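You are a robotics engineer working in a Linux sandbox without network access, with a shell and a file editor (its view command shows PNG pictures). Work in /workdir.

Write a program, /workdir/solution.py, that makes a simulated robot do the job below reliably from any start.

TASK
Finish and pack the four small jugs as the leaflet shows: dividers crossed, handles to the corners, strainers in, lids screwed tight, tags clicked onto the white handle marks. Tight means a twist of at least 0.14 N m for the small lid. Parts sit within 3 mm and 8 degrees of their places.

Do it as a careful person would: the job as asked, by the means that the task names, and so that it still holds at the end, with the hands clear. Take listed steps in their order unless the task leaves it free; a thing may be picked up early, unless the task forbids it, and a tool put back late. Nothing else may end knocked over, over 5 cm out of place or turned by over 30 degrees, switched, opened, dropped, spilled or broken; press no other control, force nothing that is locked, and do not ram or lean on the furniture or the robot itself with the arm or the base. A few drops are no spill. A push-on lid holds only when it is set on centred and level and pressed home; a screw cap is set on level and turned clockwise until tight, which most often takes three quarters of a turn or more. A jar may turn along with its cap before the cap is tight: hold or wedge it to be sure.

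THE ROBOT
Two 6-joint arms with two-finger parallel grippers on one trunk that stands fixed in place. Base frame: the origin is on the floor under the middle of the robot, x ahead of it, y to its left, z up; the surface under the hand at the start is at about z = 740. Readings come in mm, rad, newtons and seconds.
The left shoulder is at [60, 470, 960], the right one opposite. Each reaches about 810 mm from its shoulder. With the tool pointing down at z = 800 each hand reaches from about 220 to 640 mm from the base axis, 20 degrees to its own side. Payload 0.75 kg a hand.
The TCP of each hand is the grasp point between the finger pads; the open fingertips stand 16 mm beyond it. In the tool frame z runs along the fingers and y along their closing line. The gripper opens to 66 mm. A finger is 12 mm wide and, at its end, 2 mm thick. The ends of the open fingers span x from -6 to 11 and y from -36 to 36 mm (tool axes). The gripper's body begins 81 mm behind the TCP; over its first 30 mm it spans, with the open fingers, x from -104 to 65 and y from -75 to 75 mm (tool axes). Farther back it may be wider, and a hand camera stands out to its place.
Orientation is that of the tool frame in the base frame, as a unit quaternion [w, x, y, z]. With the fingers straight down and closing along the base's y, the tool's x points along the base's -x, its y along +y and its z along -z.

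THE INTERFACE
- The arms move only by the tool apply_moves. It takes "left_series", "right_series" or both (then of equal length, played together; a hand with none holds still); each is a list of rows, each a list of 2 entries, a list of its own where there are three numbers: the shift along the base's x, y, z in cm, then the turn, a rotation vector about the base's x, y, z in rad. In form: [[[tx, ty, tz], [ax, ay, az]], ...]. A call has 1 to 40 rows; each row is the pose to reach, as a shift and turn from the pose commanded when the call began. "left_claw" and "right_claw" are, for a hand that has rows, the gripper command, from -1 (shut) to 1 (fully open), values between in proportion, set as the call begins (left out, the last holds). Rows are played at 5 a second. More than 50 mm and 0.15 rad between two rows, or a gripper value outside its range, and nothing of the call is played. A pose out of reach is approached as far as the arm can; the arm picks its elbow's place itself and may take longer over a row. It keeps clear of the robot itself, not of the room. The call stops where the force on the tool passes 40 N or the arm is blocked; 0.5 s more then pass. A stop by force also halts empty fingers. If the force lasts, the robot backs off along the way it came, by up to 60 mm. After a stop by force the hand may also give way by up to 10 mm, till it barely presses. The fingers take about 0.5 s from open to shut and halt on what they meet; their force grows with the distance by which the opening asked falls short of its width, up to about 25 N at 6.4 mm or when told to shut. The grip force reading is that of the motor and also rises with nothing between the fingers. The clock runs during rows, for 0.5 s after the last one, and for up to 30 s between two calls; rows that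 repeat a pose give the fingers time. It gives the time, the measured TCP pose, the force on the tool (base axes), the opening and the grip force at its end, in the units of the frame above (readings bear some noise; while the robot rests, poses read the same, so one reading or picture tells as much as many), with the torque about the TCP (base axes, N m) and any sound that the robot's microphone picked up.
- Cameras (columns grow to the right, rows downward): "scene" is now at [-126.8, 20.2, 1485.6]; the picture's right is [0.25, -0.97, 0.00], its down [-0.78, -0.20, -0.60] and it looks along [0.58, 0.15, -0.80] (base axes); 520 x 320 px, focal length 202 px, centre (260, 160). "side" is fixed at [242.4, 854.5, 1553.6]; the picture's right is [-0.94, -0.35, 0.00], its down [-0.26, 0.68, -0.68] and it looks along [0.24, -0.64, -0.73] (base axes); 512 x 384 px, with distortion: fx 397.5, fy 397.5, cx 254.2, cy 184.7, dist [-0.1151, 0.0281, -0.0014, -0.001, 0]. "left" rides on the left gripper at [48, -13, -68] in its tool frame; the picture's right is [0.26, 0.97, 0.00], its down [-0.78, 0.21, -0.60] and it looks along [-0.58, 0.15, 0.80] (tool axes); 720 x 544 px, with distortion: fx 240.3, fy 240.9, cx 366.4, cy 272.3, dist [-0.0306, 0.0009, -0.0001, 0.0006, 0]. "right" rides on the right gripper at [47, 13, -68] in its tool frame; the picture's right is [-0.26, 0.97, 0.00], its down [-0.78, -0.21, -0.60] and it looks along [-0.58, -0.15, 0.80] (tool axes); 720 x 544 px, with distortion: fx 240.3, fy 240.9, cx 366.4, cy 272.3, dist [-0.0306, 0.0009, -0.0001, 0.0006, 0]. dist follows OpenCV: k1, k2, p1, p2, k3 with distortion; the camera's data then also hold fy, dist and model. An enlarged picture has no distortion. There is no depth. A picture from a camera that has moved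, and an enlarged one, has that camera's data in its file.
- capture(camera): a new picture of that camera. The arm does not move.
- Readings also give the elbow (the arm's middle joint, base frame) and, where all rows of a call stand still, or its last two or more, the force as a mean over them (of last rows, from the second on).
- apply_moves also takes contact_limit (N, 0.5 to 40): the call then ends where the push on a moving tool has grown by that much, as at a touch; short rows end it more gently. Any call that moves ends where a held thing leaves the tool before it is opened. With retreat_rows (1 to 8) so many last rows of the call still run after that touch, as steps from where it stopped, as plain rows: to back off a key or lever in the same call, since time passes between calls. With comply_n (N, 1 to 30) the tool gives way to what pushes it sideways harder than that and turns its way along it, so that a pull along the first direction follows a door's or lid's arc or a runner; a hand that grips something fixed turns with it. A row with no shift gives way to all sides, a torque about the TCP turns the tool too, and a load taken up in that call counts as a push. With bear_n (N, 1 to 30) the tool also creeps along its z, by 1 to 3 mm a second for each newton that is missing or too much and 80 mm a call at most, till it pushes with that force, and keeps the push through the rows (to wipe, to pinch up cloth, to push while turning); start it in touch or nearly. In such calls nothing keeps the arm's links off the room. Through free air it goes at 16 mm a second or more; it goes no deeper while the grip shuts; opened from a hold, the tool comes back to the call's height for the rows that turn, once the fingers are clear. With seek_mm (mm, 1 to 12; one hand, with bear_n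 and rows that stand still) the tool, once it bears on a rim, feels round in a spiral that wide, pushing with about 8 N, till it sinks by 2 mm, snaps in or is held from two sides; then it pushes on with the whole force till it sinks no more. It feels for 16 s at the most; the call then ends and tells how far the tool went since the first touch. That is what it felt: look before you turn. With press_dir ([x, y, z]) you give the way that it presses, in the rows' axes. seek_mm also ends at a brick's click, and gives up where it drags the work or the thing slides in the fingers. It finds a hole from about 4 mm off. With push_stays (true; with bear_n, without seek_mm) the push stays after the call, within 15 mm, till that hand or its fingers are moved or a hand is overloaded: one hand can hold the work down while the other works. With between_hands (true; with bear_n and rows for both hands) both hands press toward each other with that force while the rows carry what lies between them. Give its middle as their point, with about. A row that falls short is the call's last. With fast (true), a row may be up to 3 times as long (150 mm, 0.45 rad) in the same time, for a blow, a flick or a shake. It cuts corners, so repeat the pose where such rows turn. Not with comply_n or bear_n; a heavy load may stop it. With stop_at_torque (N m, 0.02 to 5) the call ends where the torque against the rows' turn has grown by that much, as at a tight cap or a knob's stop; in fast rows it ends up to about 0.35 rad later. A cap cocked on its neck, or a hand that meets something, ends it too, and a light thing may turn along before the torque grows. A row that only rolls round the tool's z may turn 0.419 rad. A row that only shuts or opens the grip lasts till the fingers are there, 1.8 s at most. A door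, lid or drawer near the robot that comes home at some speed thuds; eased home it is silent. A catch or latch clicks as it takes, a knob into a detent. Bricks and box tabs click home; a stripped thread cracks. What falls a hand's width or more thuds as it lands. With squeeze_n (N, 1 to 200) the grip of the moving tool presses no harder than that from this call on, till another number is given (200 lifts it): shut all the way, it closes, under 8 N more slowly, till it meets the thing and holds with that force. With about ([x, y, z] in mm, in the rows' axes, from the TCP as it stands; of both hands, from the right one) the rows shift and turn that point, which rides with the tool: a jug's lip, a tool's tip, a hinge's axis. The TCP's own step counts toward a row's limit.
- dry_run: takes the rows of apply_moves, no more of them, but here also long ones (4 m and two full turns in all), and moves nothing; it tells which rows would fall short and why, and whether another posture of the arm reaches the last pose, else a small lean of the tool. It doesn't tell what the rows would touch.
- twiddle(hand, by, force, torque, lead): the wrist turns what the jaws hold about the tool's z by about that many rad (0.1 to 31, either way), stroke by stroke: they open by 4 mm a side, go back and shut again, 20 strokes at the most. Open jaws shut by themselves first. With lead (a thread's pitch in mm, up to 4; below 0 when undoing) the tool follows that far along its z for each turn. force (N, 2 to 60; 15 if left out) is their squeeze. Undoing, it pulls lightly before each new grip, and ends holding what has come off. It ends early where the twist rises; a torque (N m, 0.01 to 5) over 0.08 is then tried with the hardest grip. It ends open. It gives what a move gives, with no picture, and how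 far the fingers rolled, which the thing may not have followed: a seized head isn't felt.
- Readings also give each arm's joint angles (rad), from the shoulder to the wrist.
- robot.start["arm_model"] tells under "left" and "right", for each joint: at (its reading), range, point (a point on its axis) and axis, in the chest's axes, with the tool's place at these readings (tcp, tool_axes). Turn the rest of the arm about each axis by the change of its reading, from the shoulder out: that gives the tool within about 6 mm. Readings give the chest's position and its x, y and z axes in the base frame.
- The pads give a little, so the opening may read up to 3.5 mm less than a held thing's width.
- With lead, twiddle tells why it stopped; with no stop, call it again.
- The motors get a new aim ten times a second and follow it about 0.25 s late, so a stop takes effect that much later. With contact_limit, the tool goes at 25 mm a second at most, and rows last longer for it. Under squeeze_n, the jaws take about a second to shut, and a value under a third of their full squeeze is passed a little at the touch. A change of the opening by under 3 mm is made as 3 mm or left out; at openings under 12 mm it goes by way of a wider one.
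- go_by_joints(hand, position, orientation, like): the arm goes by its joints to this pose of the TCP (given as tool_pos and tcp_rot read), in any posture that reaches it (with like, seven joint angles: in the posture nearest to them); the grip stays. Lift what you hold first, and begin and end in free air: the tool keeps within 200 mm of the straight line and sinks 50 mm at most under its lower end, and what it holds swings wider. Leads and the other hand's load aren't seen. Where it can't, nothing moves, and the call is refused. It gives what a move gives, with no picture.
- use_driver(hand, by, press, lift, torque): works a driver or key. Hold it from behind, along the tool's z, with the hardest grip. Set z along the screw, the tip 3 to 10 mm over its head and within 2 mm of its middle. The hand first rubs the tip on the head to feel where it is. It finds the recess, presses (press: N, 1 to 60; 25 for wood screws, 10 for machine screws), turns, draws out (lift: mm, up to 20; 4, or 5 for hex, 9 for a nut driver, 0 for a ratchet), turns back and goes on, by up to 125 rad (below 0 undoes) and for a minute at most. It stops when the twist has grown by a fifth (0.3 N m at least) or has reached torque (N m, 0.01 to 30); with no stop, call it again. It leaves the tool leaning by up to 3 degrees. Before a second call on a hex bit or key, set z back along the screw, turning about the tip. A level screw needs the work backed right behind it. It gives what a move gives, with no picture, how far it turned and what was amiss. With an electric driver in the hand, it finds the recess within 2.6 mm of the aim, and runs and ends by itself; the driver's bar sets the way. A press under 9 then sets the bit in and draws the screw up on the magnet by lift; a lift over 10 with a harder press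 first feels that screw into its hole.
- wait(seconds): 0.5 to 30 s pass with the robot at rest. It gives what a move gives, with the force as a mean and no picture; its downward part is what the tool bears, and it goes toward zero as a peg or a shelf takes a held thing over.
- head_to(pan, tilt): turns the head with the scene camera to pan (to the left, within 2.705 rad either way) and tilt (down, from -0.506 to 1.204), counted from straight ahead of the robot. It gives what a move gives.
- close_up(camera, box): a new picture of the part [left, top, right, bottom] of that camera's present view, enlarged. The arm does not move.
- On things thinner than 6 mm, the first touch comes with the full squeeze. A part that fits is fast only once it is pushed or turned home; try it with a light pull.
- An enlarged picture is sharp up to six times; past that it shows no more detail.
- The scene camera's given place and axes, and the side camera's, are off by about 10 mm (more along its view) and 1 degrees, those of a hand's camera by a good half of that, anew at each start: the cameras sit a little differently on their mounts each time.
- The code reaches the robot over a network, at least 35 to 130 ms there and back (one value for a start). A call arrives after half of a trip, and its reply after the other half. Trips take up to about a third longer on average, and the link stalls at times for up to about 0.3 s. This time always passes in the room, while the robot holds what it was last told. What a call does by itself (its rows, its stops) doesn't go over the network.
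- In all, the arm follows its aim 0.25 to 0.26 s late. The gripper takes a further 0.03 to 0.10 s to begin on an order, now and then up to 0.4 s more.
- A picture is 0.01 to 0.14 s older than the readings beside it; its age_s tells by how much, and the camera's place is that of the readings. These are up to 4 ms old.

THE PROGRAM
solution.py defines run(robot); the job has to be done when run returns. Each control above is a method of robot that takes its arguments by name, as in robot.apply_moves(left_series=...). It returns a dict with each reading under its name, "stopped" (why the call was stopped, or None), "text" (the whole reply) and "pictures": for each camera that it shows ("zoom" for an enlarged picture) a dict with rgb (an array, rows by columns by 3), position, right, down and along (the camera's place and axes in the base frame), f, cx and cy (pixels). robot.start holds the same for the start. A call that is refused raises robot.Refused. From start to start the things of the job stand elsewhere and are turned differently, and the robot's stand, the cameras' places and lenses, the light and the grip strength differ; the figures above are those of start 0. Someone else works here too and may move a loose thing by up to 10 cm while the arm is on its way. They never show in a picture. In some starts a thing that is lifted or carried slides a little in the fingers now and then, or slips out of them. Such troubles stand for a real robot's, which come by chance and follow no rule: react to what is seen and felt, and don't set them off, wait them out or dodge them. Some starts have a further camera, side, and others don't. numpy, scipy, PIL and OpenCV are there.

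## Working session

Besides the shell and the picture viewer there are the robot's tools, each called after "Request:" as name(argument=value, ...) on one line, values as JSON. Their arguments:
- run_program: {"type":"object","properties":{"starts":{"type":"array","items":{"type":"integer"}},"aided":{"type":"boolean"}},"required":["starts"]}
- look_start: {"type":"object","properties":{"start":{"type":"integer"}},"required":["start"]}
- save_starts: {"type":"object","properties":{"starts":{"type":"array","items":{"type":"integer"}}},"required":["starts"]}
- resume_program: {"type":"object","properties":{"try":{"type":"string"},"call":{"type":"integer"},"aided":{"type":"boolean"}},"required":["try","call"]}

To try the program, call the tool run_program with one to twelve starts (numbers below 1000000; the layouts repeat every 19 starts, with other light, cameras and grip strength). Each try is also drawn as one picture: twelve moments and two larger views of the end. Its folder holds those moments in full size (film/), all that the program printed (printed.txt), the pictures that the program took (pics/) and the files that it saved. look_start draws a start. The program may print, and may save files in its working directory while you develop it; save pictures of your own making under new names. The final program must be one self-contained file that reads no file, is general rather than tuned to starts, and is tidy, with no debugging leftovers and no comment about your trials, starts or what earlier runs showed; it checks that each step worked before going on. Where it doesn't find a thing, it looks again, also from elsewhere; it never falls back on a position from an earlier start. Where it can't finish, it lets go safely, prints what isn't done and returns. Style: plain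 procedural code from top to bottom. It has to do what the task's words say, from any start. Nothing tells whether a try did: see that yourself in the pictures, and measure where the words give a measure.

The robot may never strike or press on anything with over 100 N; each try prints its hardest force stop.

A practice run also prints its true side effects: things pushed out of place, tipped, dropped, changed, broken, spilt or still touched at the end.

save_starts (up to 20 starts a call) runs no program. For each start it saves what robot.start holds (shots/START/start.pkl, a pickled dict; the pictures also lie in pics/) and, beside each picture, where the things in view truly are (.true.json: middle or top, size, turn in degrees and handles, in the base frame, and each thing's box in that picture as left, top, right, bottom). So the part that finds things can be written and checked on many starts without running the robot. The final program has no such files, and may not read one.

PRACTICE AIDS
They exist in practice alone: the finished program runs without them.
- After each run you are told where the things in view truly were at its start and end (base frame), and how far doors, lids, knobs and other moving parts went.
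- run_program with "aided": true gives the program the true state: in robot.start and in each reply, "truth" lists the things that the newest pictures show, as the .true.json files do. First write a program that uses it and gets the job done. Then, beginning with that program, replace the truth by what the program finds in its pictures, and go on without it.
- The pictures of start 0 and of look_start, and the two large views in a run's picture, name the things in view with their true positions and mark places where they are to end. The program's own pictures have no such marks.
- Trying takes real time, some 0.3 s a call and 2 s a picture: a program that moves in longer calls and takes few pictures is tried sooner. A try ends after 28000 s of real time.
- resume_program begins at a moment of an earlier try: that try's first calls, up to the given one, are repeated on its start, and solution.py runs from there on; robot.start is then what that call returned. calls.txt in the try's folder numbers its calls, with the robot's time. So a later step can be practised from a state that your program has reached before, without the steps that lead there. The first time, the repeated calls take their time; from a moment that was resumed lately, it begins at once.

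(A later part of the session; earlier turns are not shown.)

```bash
cd /workdir && cat src/55_space.py src/58_locate.py src/65_relay.py
```

```text
# ---------------------------------------------------------------- room to move

DOTS = {kind: dotted(solids, 4) for kind, solids in SOLIDS.items()}
LOAD_DOTS = {kind: dotted(solids, 8) for kind, solids in SOLIDS.items()}
FINGER_DOTS, BODY_DOTS = dotted(FINGER[1], 5), dotted(BODY, 12)
ROOMY = 30.0


def things(*kinds):
    return [thing for thing in world["things"] if thing["kind"] in kinds]


def rests_on(thing, support):
    return thing is not None and (thing is support or rests_on(thing["on"], support))


def other_hand(hand):
    return HANDS[1 - HANDS.index(hand)]


def hand_dots(hand, pose, opening):
    """Balls (x, y, z, radius) that make up a hand and its forearm."""
    finger = FINGER_DOTS + (0, opening / 2, 0)
    elbow, wrist = chain(hand, joints_for(hand, pose))[0][2:4]
    parts = ((carry(pose, np.r_[finger, finger * (1, -1, 1)]), 0), (carry(pose, BODY_DOTS), 3),
             (np.linspace(elbow, wrist, 12), 40))
    return np.concatenate([np.c_[dots, np.full(len(dots), radius)] for dots, radius in parts])


def obstacles(hand, *skipped):
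    """What a hand has to keep clear of: the things that it doesn't hold, and the other hand."""
    dots = [carry(thing["pose"], DOTS[thing["kind"]]) for thing in world["things"]
            if not rests_on(thing, world[hand]["held"]) and not any(thing is one for one in skipped)]
    other = other_hand(hand)
    dots.append(hand_dots(other, tool(other), gap(other))[:, :3])
    return cKDTree(np.concatenate(dots), balanced_tree=False, compact_nodes=False)


def clearance(tree, balls):
    near = tree.query(balls[:, :3], distance_upper_bound=ROOMY + 40)[0]
    return min(ROOMY, (np.minimum(near, balls[:, 2] - TABLE) - balls[:, 3]).min())


def room(hand, pose, opening, tree):
    """The clearance of a hand at a pose, along with what it holds."""
    balls, held = hand_dots(hand, pose, opening), world[hand]["held"]
    if held:
        dots = carry(pose @ held["grasp"], LOAD_DOTS[held["kind"]])
        balls = np.r_[balls, np.c_[dots, np.zeros(len(dots))]]
    return clearance(tree, balls)


def within_reach(hand, pose, inward=0.0):
    """A pose, drawn toward the shoulder as far as is needed to reach it."""
    back = -radial(bearing(hand, carry(pose, (0, 0, -HAND_LENGTH))))[0]
    for distance in np.arange(inward, inward + 200, 4):
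        if leeway(hand, shift(*distance * back) @ pose) > 0:
            break
    return shift(*distance * back) @ pose


def clear_above(hand, pose):
    """A pose, raised till the hand and its load have room there."""
    tree = obstacles(hand)
    for rise in range(0, 240, 15):
        raised = within_reach(hand, shift(z=rise) @ pose)
        if room(hand, raised, gap(hand), tree) >= 20:
            break
    return raised


def route(hand, goal, opening):
    """Tool poses that lead to a goal up, across and down, with 20 mm of room or else as much as there is."""
    start, tree = tool(hand), obstacles(hand)
    ends = [(pose[:3, 3], room(hand, pose, opening, tree)) for pose in (start, goal)]
    lowest, best, most = min(start[2, 3], goal[2, 3]), None, 3.0
    for inward, rise in itertools.product((0, 100), (0, 30, 60, 100, 140, 180, 220, 260, 300)):
        up, over = (within_reach(hand, shift(z=max(0, lowest + rise - pose[2, 3])) @ pose, inward) for pose in (start, goal))
        poses = line(start, up) + arc(hand, up, over) + [over] + line(over, goal, 20)
        joints = np.degrees([joints_for(hand, pose) for pose in poses])
        if np.abs(np.diff(joints, axis=0)).max() > 40 or min(leeway(hand, pose) for pose in poses) < -3:
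            continue
        least = 20.0
        for pose in poses[::-1]:
            free = room(hand, pose, opening, tree)
            if free < min(at_end - 2 + 0.25 * np.linalg.norm(pose[:3, 3] - place) for place, at_end in ends):
                least = min(least, free)
            if least <= most:
                break
        if least > most:
            best, most = poses, least + 1
        if most > 20:
            break
    if best is None:
        raise Trouble("the %s hand finds no free way" % hand)
    trace("route", hand, len(best), float(most), [float(free) for _, free in ends])  # DBG
    return best


def travel(hand, goal, opening=None):
    """Takes the tool to a pose round whatever is in the way, setting the fingers' opening as it goes."""
    if opening is None:
        follow(hand, route(hand, goal, gap(hand)))
    else:
        follow(hand, route(hand, goal, max(opening, gap(hand))), claw=opening / 33 - 1)


def rest(hand):
    if np.linalg.norm(between(tool(hand), REST[hand])[:3]) > 30:
        travel(hand, REST[hand])


# ---------------------------------------------------------------- keeping track of the things

ROUND = np.arange(0, 360, 10)
# For each kind: how many there are, the turns that are searched, and the least score of a find.
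STOCK = {"carton": (1, np.arange(-45, 45, 1), 0.3), "divider": (1, np.arange(-180, 0, 1), 0.3),
         "cross divider": (1, np.arange(-180, 0, 1), 0.3), "jug": (4, ROUND, 0.28), "lid": (4, ROUND, 0.25),
         "strainer": (4, (0,), 0.4), "rail": (1, np.arange(-110, -70, 1), 0.3), "tag": (4, (-90,), 0.22)}
WORKTOP = np.array([(260, -400), (780, 740)])
LOOKOUTS = {"left": ((420, 560, 1060, 20, 5, 20), (560, 560, 1060, 0, 12, 0), (480, 330, 1080, -30, 10, -30),
                     (380, 120, 1020, -50, 15, -50)),
            "right": ((380, -280, 960, 10, 0, 0), (400, -60, 960, 50, 8, 50), (560, -240, 980, 20, 12, 20),
                      (560, -110, 980, 40, 20, 40))}


def relocate(thing, pose):
    """Gives a thing a new pose; what rests on it goes along."""
    change = pose @ inverse(thing["pose"])
    for other in world["things"]:
        if rests_on(other, thing):
            other["pose"] = twist(untwist(change @ other["pose"]))


def unclaimed(found, kind, but=None):
    """Those of the candidates that are good enough, and not where another thing of the sort is known to be."""
    sort = ("divider", "cross divider") if "divider" in kind else (kind,)
    taken = [thing["pose"][:2, 3] for thing in things(*sort) if thing is not but]
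    return [pose for pose, score in found
            if score > STOCK[kind][2] and all(np.linalg.norm(pose[:2, 3] - place) > 25 for place in taken)]


def refine(views, thing):
    """Fits a standing thing to the views that show it best."""
    def shown(view):
        return len(drawn(view, thing, thing["pose"])) / np.linalg.norm(view["pose"][:3, 3] - thing["pose"][:3, 3])

    views = sorted(views, key=shown)[-5:]
    pose = nudged(thing["pose"], fit(views, thing, (3, 3, 3, 0.1, 0.1, 3), 4)[0])
    thing["pose"] = standing(*pose[:3, 3], yaw_of(pose))


def take_stock(views):
    """Finds all things of the job; where some are missing, it looks again from elsewhere."""
    for attempt in range(3):
        for kind, (count, yaws, _) in STOCK.items():
            area = WORKTOP
            if kind == "tag":
                area = [rail["pose"][:2, 3] + ((-20, -140), (20, 140)) for rail in things("rail")]
                area = area[0] if area else None
            if len(things(kind)) < count and area is not None:
                found = candidates(views, kind, TABLE + TOPS[kind][1], *area, yaws)
                trace("found", kind, *["(%d %d %d: %.2f)" % (p[0, 3], p[1, 3], yaw_of(p), s) for p, s in found[:count + 2]])  # DBG
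                for pose in unclaimed(found, kind)[:count - len(things(kind))]:
                    thing = {"kind": kind, "pose": pose, "on": None}
                    world["things"].append(thing)
                    refine(views, thing)
        missing = [kind for kind in STOCK if len(things(kind)) < STOCK[kind][0]]
        if not missing:
            return
        views = []
        for hand in HANDS:
            for place in LOOKOUTS[hand]:
                lookout = within_reach(hand, pointing(place[:3], *place[3:]), 50 * attempt)
                follow(hand, arc(hand, tool(hand), lookout))
                views.append(look(hand))
            follow(hand, arc(hand, tool(hand), REST[hand]))
    raise Trouble("not found: " + ", ".join(missing))


def bounds(thing, pose, margin):
    dots = LOAD_DOTS[thing["kind"]]
    return carry(pose, list(itertools.product(*zip(dots.min(0) - margin, dots.max(0) + margin))))


def holder(thing):
    return next((hand for hand in HANDS if world[hand]["held"] is thing), None)


def put(view, thing, pose):
    """Notes where a view shows a thing."""
    hand = holder(thing)
    if hand:
        thing["grasp"] = inverse(view["tools"][hand]) @ pose
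    relocate(thing, pose)


def match(view, thing, reach, yaws):
    """Moves a thing to where a view shows it within reach (mm); gives the share of its outline found, or 0."""
    before, held = pose_in(view, thing), holder(thing)
    pose, best = before, 0.0
    searches = [(1.0, 0, ()), (0.92, reach, yaws)] + [(0.84, 2, ROUND)] * (thing["kind"] in ("jug", "lid") and not held)
    for enough, area, turns in searches:
        if best > enough:
            break
        put(view, thing, pose if turns is ROUND else before)
        if area:
            put(view, thing, nudged(thing["pose"], search([view], thing, area, turns, 1.5 if area > 4 else 1.0)[0]))
        nudge, _, found = fit([view], thing, (2, 2, 2, 3, 3, 3) if held else (3, 3, 0.8, 0.15, 0.15, 3), 2.5)
        if found > max(best + 0.03, 0.45):
            pose, best = nudged(thing["pose"], nudge), found
    trace("match", thing["kind"], pose[:3, 3], float(yaw_of(pose)), float(tilt_of(pose)), "by", between(before, pose), "found", float(best), float(found))  # DBG
    put(view, thing, pose if held else standing(*pose[:3, 3], yaw_of(pose)))
    return best


def spot(hand, thing, reach=8.0):
    """Takes a close look at a standing thing; tells whether it is near where it was thought to be."""
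    yaws = {"jug": range(-16, 17, 4), "lid": range(-12, 13, 6), "strainer": (0,), "tag": (0,)}
    view = look(hand, bounds(thing, thing["pose"], reach))
    return match(view, thing, reach, yaws.get(thing["kind"], (-1.5, -0.7, 0, 0.7, 1.5)))


def find_again(hand, thing):
    """Searches for a thing that has been moved, first from here and then from other places."""
    kind, place = thing["kind"], thing["pose"][:3, 3].copy()
    z = TABLE + TOPS[kind][1]
    for k in range(6):
        if k:
            heading = bearing(hand, place) + (0, 0, 40, -40, 0, 60)[k]
            above = (place[0], place[1], max(z + TOPS[kind][0] + 130 + 15 * k, 960))
            travel(hand, clear_above(hand, pointing(above, heading, 10, heading)))
        view = look(hand)
        found = candidates([view], kind, z, place[:2] - 130 - 25 * k, place[:2] + 130 + 25 * k, STOCK[kind][1])
        trace("found", kind, *["(%d %d %d: %.2f)" % (p[0, 3], p[1, 3], yaw_of(p), s) for p, s in found[:5]])  # DBG
        before = thing["pose"]
        for pose in unclaimed(found, kind, thing)[:2]:
            relocate(thing, pose)
            if match(view, thing, 4, (0,)):
                return
            relocate(thing, before)
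    raise Trouble("a %s is not to be found" % kind)


def in_place(hand, thing, within=3.0):
    """Looks for a thing; tells whether it was within so many mm of where it was thought to be."""
    before = thing["pose"]
    if not spot(hand, thing):
        if holder(thing):
            raise Trouble("the %s is not in the hand" % thing["kind"])
        if thing["on"] is None:
            find_again(hand, thing)
        elif in_place(hand, thing["on"]) and not spot(hand, thing, 16):
            raise Trouble("a %s is not where it was put" % thing["kind"])
    change = between(before, thing["pose"])
    return np.linalg.norm(change[:2]) < within and abs(change[5]) < 2.5 * within


def check_hold(hand):
    """Measures how the held thing sits in the fingers."""
    thing = world[hand]["held"]
    view = look(hand, bounds(thing, tool(hand) @ thing["grasp"], 5))
    for _ in range(2):
        pose = pose_in(view, thing)
        nudge, _, found = fit([view], thing, (2, 2, 2, 3, 3, 3), 3.5)
        put(view, thing, nudged(pose, nudge))
    trace("hold", thing["kind"], "pose", thing["pose"][:3, 3], float(yaw_of(thing["pose"])), "tilt", float(tilt_of(thing["pose"])), "found", float(found))  # DBG
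    return found > 0.4


# ---------------------------------------------------------------- bringing small parts to the left hand

HANDY = 6.0                     # the highest cost of a grasp that the left hand takes without help


def stages(thing):
    """Free places that both arms reach."""
    if thing["kind"] == "tag":
        rail = things("rail")[0]["pose"]
        poses = [rail @ standing(x, 0, CLIP, yaw) for x in (-88, -81) for yaw in (0, 180)]
    else:
        poses = [standing(x, y, thing["pose"][2, 3], 0) for x in range(305, 420, 20) for y in range(-60, 41, 20)]
    others = cKDTree(np.concatenate([carry(other["pose"], DOTS[other["kind"]]) for other in world["things"]
                                     if other is not thing and other["kind"] != "rail"]))
    free = [pose for pose in poses if others.query(carry(pose, LOAD_DOTS[thing["kind"]]))[0].min() > 14]
    return sorted(free, key=lambda pose: pose[0, 3] + 2 * abs(pose[1, 3] + 25))[:12]


def hover(hand, pose_of, support=None):
    """Carries the held thing to a pose that hangs on its hold and on its support, and looks at both there."""
    for _ in range(4):
        travel(hand, within_reach(hand, holding(hand, pose_of())))
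        if not check_hold(hand):
            raise Trouble("the %s is not in the hand" % world[hand]["held"]["kind"])
        if support is None or in_place(hand, support):
            return


def set_down(hand, pose):
    """Sets the held thing down at a pose: a tag on the rail, anything else on the table."""
    thing = world[hand]["held"]
    if thing["kind"] == "tag":
        rail = things("rail")[0]
        hang(hand, thing, rail, inverse(rail["pose"]) @ pose)
    else:
        hover(hand, lambda: shift(z=35) @ pose)
        foot = thing["grasp"][:3, 3]
        settle(hand, holding(hand, shift(z=28) @ pose), 3.0, foot)
        lower(hand, holding(hand, pose), foot)
    relocate(thing, shift(z=pose[2, 3] - thing["pose"][2, 3]) @ thing["pose"])
    let_go(hand, WIDTHS[thing["kind"]][1], 50)


def relay_plan(thing, stage):
    yaws = (0,) if thing["kind"] == "tag" else range(0, 360, 45)
    return best_grasp("right", thing, thing["pose"], [stage @ turn("z", yaw) for yaw in yaws], 35)


def bring_near(thing, stage):
    """The right hand sets a thing down where the left one can take it."""
    stage = pick("right", thing, lambda: relay_plan(thing, stage))
    go("right", above("right", tool("right"), 35), 10)
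    set_down("right", stage)
    in_place("right", thing)
    rest("right")


def fetch(kind, goals, rise, extra=lambda grasp: 0):
    """The left hand takes the handiest loose thing of a kind for one of the goals; gives the thing and that goal."""
    def plan(thing, start):
        return best_grasp("left", thing, start, goals(), rise, extra)

    thing = world["left"]["held"]
    if thing:
        return thing, min(goals(), key=lambda goal: reach_cost("left", holding("left", goal), rise))
    loose = sorted((one for one in things(kind) if one["on"] is None), key=lambda one: -one["pose"][1, 3])
    cost, thing = min(((plan(one, one["pose"])[0], one) for one in loose), key=lambda option: option[0])
    trace("PLAN", kind, thing["pose"][:3, 3], float(cost))  # DBG
    if cost > HANDY:
        relays = [(plan(one, stage)[0] + 0.3 * k, one, stage) for k, one in enumerate(loose) for stage in stages(one)]
        for relayed, one, stage in sorted(relays, key=lambda option: option[0]):
            if relayed + 2 >= cost:
                break
            rest("left")
            if relay_plan(one, stage)[0] < np.inf:
                thing = one
                bring_near(thing, stage)
                break
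    goal = pick("left", thing, lambda: plan(thing, thing["pose"]))
    go("left", above("left", tool("left"), 35), 10)
    return thing, goal
```

```bash
cd /workdir && cat src/68_carton.py src/70_dividers.py src/72_jugs.py src/74_strainers.py src/76_lids.py src/90_job.py
```

```text
# ---------------------------------------------------------------- the carton

# The cells in the order of filling, farthest from the left arm first, as places in the carton.
CELLS = [standing(CELL * x, CELL * y, FLOOR, np.degrees(np.arctan2(-y, -x))) for x, y in ((1, -1), (1, 1), (-1, -1), (-1, 1))]
FARTHEST = 562.0                # from the left shoulder to a jug whose lid the upright tool reaches


def the_carton():
    return things("carton")[0]


def overreach(pose):
    """By how much a cell of the carton at this pose is too far away."""
    return max(np.linalg.norm((pose @ cell)[:2, 3] - world["left"]["shoulder"][:2]) for cell in CELLS) - FARTHEST


def pulls(carton):
    """Short, free shifts of the carton toward the left arm, the best first."""
    others = cKDTree(np.concatenate([carry(thing["pose"], DOTS[thing["kind"]]) for thing in world["things"]
                                     if not rests_on(thing, carton)]))
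    walls = carry(carton["pose"], LOAD_DOTS["carton"])

    def cost(way):
        over, length = overreach(shift(*way) @ carton["pose"]), np.linalg.norm(way)
        return length + 5 * max(0, over + 10) + 100 * (over > 0) + 60 * (length > 45)

    ways = sorted((length * way for length in range(14, 170, 6) for way in radial(range(90, 200, 10))), key=cost)
    return [way for way in ways[:120] if min(others.query(walls + share * way)[0].min() for share in (0.5, 1)) > 14]


def draw_carton_near():
    """Slides the carton toward the left arm by its wall, if a cell is out of that arm's reach."""
    carton = the_carton()

    def plan():
        for way in pulls(carton)[:12:3]:
            def off_centre(grasp):
                return abs(np.cross(unit(way), (carton["pose"] @ grasp)[:3, 3] - carton["pose"][:3, 3])[2]) / 15

            best = best_grasp("left", carton, carton["pose"], [shift(*way) @ carton["pose"]], 50, off_centre)
            if best[0] < np.inf:
                return best
        return np.inf, None, None

    for _ in range(2):
        if world["left"]["held"] or overreach(carton["pose"]) < 0 or plan()[0] == np.inf:
            return
        goal, height = pick("left", carton, plan), carton["pose"][2, 3]
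        go("left", holding("left", goal), 6)
        relocate(carton, shift(z=height - carton["pose"][2, 3]) @ carton["pose"])
        let_go("left", 20, 90)
        in_place("left", carton)
        trace("PULLED", between(goal, carton["pose"]), float(overreach(carton["pose"])))  # DBG


def place_of(thing):
    """Where a jug or a divider is to stand."""
    return the_carton()["pose"] @ thing["cell"]


def plan_in_carton(thing):
    return best_grasp("left", thing, thing["pose"], [place_of(thing)], WALL_TOP + 8 if thing["on"] is None else 12)


def release_in_carton(thing):
    relocate(thing, shift(z=place_of(thing)[2, 3] - thing["pose"][2, 3]) @ thing["pose"])
    thing["on"] = the_carton()
    let_go("left", WIDTHS[thing["kind"]][1], 85)


def stand(thing):
    """Lets the held jug or divider down on its place from just above it."""
    foot = thing["grasp"][:3, 3]
    servo("left", holding("left", place_of(thing) @ shift(1, 0, 10)), foot)
    settle("left", holding("left", place_of(thing) @ shift(z=5)), 0.8, foot, 10, 3.5)
    trace("LEFT", between(place_of(thing), thing["pose"]))  # DBG
    release_in_carton(thing)


def off_place(thing):
    """Looks from above at a jug or a divider in the carton; gives how far it is off, 8 degrees counting as 3 mm."""
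    away = (tool("left") - thing["pose"])[:3, 3]
    if np.hypot(*away[:2]) > 70 or away[2] < TOPS[thing["kind"]][0] + 45:
        cost, grasp, _ = plan_in_carton(thing)
        if cost == np.inf:
            raise Trouble("a %s in the carton is out of reach" % thing["kind"])
        travel("left", above("left", thing["pose"] @ grasp, 85), WIDTHS[thing["kind"]][1])
    in_place("left", the_carton())
    in_place("left", thing)
    off = inverse(place_of(thing)) @ thing["pose"]
    trace("OFF", thing["kind"], off[:3, 3], float(yaw_of(off)))  # DBG
    return max(np.hypot(*off[:2, 3]), np.hypot(*(off @ shift(-20))[:2, 3] + (20, 0)), abs(yaw_of(off)) * 3 / 8)


def centre(thing, within):
    """Measures how a jug or a divider stands in the carton, and sets it right where it is off."""
    for attempt in range(5):
        if not holder(thing):
            if off_place(thing) < within + (2.8 - within) * attempt / 4:
                return
            pick("left", thing, lambda: plan_in_carton(thing))
            go("left", above("left", tool("left"), 12), 4)
        check_hold("left")
        stand(thing)
    raise Trouble("a %s does not stay on its place" % thing["kind"])


# ---------------------------------------------------------------- dividers

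def divider_cells(divider):
    first = -90 if divider["kind"] == "divider" else 0
    return [standing(0, 0, FLOOR, first + flip) for flip in (0, 180)]


def fetch_divider(divider):
    """The right hand takes a divider by one end and passes it to the left one, which holds it near its middle."""
    meetings = [standing(340, 30, 885, yaw) for yaw in (90, -90)]

    def by_near_end(grasp):
        pads = carry(grasp, (PAD, 0, 4))
        return 0 if abs(pads[0]) > 90 and carry(divider["pose"], pads)[1] < divider["pose"][1, 3] else np.inf

    def left_plan():
        places = [the_carton()["pose"] @ cell for cell in divider_cells(divider)]
        return best_grasp("left", divider, divider["pose"], places, 110)

    if not holder(divider):
        pick("right", divider, lambda: best_grasp("right", divider, divider["pose"], meetings, 0, by_near_end))
        go("right", above("right", tool("right"), 30), 10)
    hover("right", lambda: min(meetings, key=lambda pose: holding("right", pose)[1, 3]))
    place = pick("left", divider, left_plan)
    divider["cell"] = min(divider_cells(divider), key=lambda cell: np.abs(the_carton()["pose"] @ cell - place).sum())
    let_go("right", 24, 45)
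    rest("right")


def insert_divider(divider):
    """One lower corner goes in first and is set against its wall; then the other one follows."""
    corner, rim = shift(CARD_LENGTH), WALL_TOP - FLOOR

    def posed(along, height, tilt):
        return place_of(divider) @ shift(along, 0, height) @ corner @ turn("y", tilt) @ inverse(corner)

    for _ in range(3):
        hover("left", lambda: posed(-5, rim + 25, 4), the_carton())
        foot = divider["grasp"][:3, 3]
        settle("left", holding("left", posed(-5, rim + 10, 4)), 1.2, foot)
        lower("left", holding("left", posed(-5, rim - 8, 4)), foot)
        settle("left", holding("left", posed(1.5, rim - 10, 4)), 1.0, foot, 3)
        servo("left", holding("left", posed(1.5, rim - 12, 2)), foot)
        servo("left", holding("left", posed(1.5, rim - 14, 0)), foot)
        look("left")  # DBG
        left = lower("left", holding("left", posed(0, 0, 0)), foot, 14, 6)
        check_hold("left")
        trace("LEFT", float(left), between(place_of(divider), divider["pose"]))  # DBG
        if max(left, (divider["pose"] - place_of(divider))[2, 3]) < 6 and tilt_of(divider["pose"]) < 4:
            release_in_carton(divider)
            return
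        go("left", above("left", tool("left"), rim + 25 - left), 10)
    raise Trouble("a divider does not go down into the carton")


def put_divider(divider):
    if divider["on"] is None:
        if holder(divider) != "left":
            fetch_divider(divider)
        insert_divider(divider)
    centre(divider, 2.4)


# ---------------------------------------------------------------- jugs

def jug_in(cell):
    return next((jug for jug in things("jug") if jug["on"] and jug["cell"] is cell), None)


def insert_jug(cell):
    """Takes the handiest loose jug and lets it down into a cell, with its handle to the corner."""
    rim, jug = WALL_TOP - FLOOR, world["left"]["held"]
    if jug is None:
        loose = [jug for jug in things("jug") if jug["on"] is None]
        for jug in loose:
            jug["cell"] = cell
        jug = min(loose, key=lambda jug: plan_in_carton(jug)[0])
        pick("left", jug, lambda: plan_in_carton(jug))
        go("left", above("left", tool("left"), 30), 8)
        check_hold("left")
    hover("left", lambda: place_of(jug) @ shift(3.5, 0, rim + 22), the_carton())
    foot = jug["grasp"][:3, 3]
    settle("left", holding("left", place_of(jug) @ shift(3.5, 0, rim + 8)), 2.0, foot)
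    if lower("left", holding("left", place_of(jug) @ shift(3.5, 0, 20)), foot, 16) > 12:
        raise Trouble("a jug does not go down into its cell")
    check_hold("left")
    spot("left", the_carton())
    stand(jug)


def put_jug(cell):
    if jug_in(cell) is None:
        insert_jug(cell)
    centre(jug_in(cell), 2.0)


# ---------------------------------------------------------------- strainers

def part_of(jug, kind):
    return next((part for part in things(kind) if part["on"] is jug), None)


def insert_strainer(jug):
    """The strainer's body is led into the neck; its flange is let go just over the rim."""
    strainer, goal = fetch("strainer", lambda: [jug["pose"] @ standing(0, 0, SEAT + 33, yaw) for yaw in range(0, 360, 30)], 35)
    yaw = yaw_of(inverse(jug["pose"]) @ goal)

    def posed(z):
        return jug["pose"] @ standing(0, 0, z, yaw)

    for _ in range(3):
        hover("left", lambda: posed(RIM + 14), jug)
        foot = strainer["grasp"][:3, 3]
        release = RIM + 4 - carry(inverse(strainer["grasp"]), finger_section(0))[:, 2].min()
        settle("left", holding("left", posed(NECK + 10)), 1.0, foot, level=7)
        left = lower("left", holding("left", posed(release)), foot)
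        trace("LEFT", float(left), between(posed(release), strainer["pose"]))  # DBG
        if left < 12:
            let_go("left", 52, 45)
            strainer["pose"], strainer["on"] = posed(SEAT), jug
            return
        go("left", above("left", tool("left"), 25), 8)
    raise Trouble("a strainer does not go into its jug")


def put_strainer(cell):
    jug = jug_in(cell)
    if part_of(jug, "strainer") is None:
        insert_strainer(jug)
    strainer = part_of(jug, "strainer")
    in_place("left", jug)
    seat = strainer["pose"]
    seen = spot("left", strainer)
    trace("RESULT", between(seat, strainer["pose"]), float(seen))  # DBG
    off, strainer["pose"] = between(seat, strainer["pose"]), seat
    if not seen or np.linalg.norm(off[:3]) > 4:
        raise Trouble("a strainer does not sit in its jug")


# ---------------------------------------------------------------- lids

THREAD_START, THREAD_TURN = 163.0, 360.0    # the lid's height as its thread takes, and the turn from there
SNUG, TIGHT = 0.17, 0.34                    # N m as read; the wrist's friction adds up to 0.05


def wrist(hand):
    return np.degrees(read_joints(hand)[5])


def roll(degrees, step, **options):
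    """Turns the left tool clockwise about its own axis; gives the angle by which it went."""
    aim, count, before = world["left"]["aim"], int(np.ceil(degrees / step)), wrist("left")
    stopped = play("left", [aim @ turn("z", degrees * k / count) for k in range(1, count + 1)], **options)
    return wrist("left") - before, stopped


def twist_felt():
    return world["reply"]["left_moment"][2]


def set_lid_on(jug):
    """Sets a lid level into a jug's mouth, turned so that its lever will end over the handle."""
    def posed(z):
        return jug["pose"] @ standing(0, 0, z, THREAD_TURN)

    def upright_and_wound_back(grasp):
        wound = np.degrees(joints_for("left", posed(THREAD_START) @ grasp)[5])
        return np.inf if tilt_of(grasp) > 1 else max(0, wound) / 60

    lid, _ = fetch("lid", lambda: [posed(THREAD_START + 8)], 12, upright_and_wound_back)
    for _ in range(4):
        hover("left", lambda: posed(RIM + 18), jug)
        foot = lid["grasp"][:3, 3]
        settle("left", holding("left", posed(RIM + 7)), 0.8, foot)
        left = lower("left", holding("left", posed(THREAD_START)), foot, 6, 5)
        trace("LEFT", float(left), between(posed(THREAD_START), lid["pose"]))  # DBG
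        if left < 4:
            lid["on"], lid["turned"] = jug, 0.0
            return
        go("left", above("left", tool("left"), 12), 5)
    raise Trouble("a lid does not go into its jug")


def release_lid(lid):
    """Lets go of a lid that sits in its jug."""
    jug = lid["on"]
    lid["pose"] = standing(*carry(jug["pose"], (0, 0, THREAD_START - min(lid["turned"], THREAD_TURN) / 120)), yaw_of(lid["pose"]))
    pose, world["left"]["held"] = lid["pose"], None
    let_go("left", 66, 58)
    lid["pose"] = pose


def regrip(lid):
    """Takes a lid that sits in its jug anew, upright and with the wrist wound back."""
    def plan():
        upright = [grasp for grasp, _ in grasps("lid") if tilt_of(grasp) < 1]
        return 0, min(upright, key=lambda grasp: wrapped(np.degrees(joints_for("left", lid["pose"] @ grasp)[5]) - 15)), None

    if holder(lid):
        release_lid(lid)
    pick("left", lid, plan)


def tighten(lid):
    """Screws a lid down till it stops. The hand presses on it, so that the jug stands firm on its place."""
    axis, lead = place_of(lid["on"])[:2, 3], np.zeros(2)

    def press(newtons):
        now = tool("left")
        lead[:] = np.clip(lead + 0.5 * (axis - now[:2, 3]), -6, 6)
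        bear("left", pointing((*(axis + lead), now[2, 3]), yaw_of(now) + 180), -newtons * UP)

    fresh = holder(lid) and np.hypot(*lid["grasp"][:2, 3]) < 2 and tilt_of(lid["grasp"]) < 2
    firm, stop_at, snug_at = False, -np.inf, np.inf
    for _ in range(90):
        ahead = THREAD_TURN - lid["turned"]
        if not fresh or wrist("left") > 160 or (ahead < 200 and wrist("left") + ahead > 140 and not firm):
            regrip(lid)
            fresh, firm, lead[:] = True, False, 0
        if ahead > 30 and twist_felt() < SNUG:
            press(7)
            went, _ = roll(min(60, ahead - 25, 166 - wrist("left")), 8, stop_at_torque=0.2)
            firm = False
        else:
            if not firm:
                press(10)
            went, _ = roll(4 if twist_felt() < SNUG else 2, 2)
            firm = True
        lid["turned"] += went
        trace("TURN", float(lid["turned"]), "twist", float(twist_felt()), "Fz", float(force("left")[2]), lid["pose"][:3, 3])  # DBG
        snug_at = min(snug_at, lid["turned"]) if twist_felt() > SNUG else np.inf
        if twist_felt() > TIGHT or (lid["turned"] > snug_at + 35 and twist_felt() > SNUG + 0.04):
            if lid["turned"] > THREAD_TURN - 8 or lid["turned"] < stop_at + 10:
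                return
            stop_at, fresh = lid["turned"], False
    raise Trouble("a lid does not get tight")


def put_lid(cell):
    jug = jug_in(cell)
    if part_of(jug, "lid") is None:
        draw_carton_near()
        set_lid_on(jug)
    lid = part_of(jug, "lid")
    if not lid.get("tight"):
        tighten(lid)
        release_lid(lid)
        in_place("left", lid)
        seen = lid["pose"]
        in_place("left", jug)
        trace("RESULT", between(jug["pose"], seen), "jug", between(place_of(jug), jug["pose"]))  # DBG
        lid["pose"], lid["tight"] = standing(*carry(jug["pose"], (0, 0, THREAD_START - 3)), yaw_of(seen)), True
    centre(jug, 2.2)


# ---------------------------------------------------------------- the job

def recover():
    """Sees what the hands still hold, lifts them clear, and looks for what they have lost."""
    lost = []
    for hand in HANDS:
        world["reply"] = world["robot"].wait(seconds=0.5)
        thing = world[hand]["held"]
        if thing and not fits_grip(hand, thing):
            world[hand]["held"] = None
            lost.append((hand, thing))
        elif thing and thing["kind"] == "lid" and thing["on"]:
            release_lid(thing)
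        elif thing and (thing["kind"] == "carton" or thing["on"]):
            let_go(hand, WIDTHS[thing["kind"]][1], 60)
        if world[hand]["held"] is None and gap(hand) < 20:
            grip(hand, 24)
        go(hand, clear_above(hand, tool(hand)), 10)
    for hand, thing in lost:
        if thing["on"] is None:
            relocate(thing, standing(*thing["pose"][:2, 3], TABLE + TOPS[thing["kind"]][1], yaw_of(thing["pose"])))
            in_place(hand, thing)


def attempt(step, *arguments):
    """Does a step; after a trouble it puts the arms in order and tries again, three times in all."""
    for tries in range(3):
        try:
            if tries:
                recover()
            return step(*arguments)
        except Trouble as trouble:
            print("Trouble:", trouble)
            trace("TROUBLE", trouble)  # DBG
    raise Trouble("three tries have failed")


def leave():
    """Sets down what the hands hold, and takes them away from the work."""
    for hand in HANDS:
        try:
            thing = world[hand]["held"]
            if thing and stages(thing):
                set_down(hand, stages(thing)[0])
            rest(hand)
        except Trouble as trouble:
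            print("Trouble:", trouble)


def steps():
    """The steps of the job in their order: what each one is called, its function and its arguments."""
    def each(name, step):
        return [("%s %d" % (name, k + 1), step, cell) for k, cell in enumerate(CELLS)]

    return ([("finding the parts", lambda: take_stock(calibrate())),
             ("carton within reach", draw_carton_near),
             ("divider", lambda: put_divider(things("divider")[0])),
             ("cross divider", lambda: put_divider(things("cross divider")[0])),
             ("carton within reach", draw_carton_near)]
            + each("jug", put_jug) + each("strainer", put_strainer) + each("lid", put_lid)
            + each("tag", lambda _: put_tag()) + each("last look at jug", lambda cell: centre(jug_in(cell), 2.0)))


def run(robot):
    set_up(robot)
    to_do = steps()
    try:
        for name, *step in list(to_do):
            attempt(*step)
            to_do.pop(0)
    except (Trouble, robot.Refused) as trouble:
        print("Stopped: %s. Not done: %s." % (trouble, ", ".join(step[0] for step in to_do)))
    leave()
```

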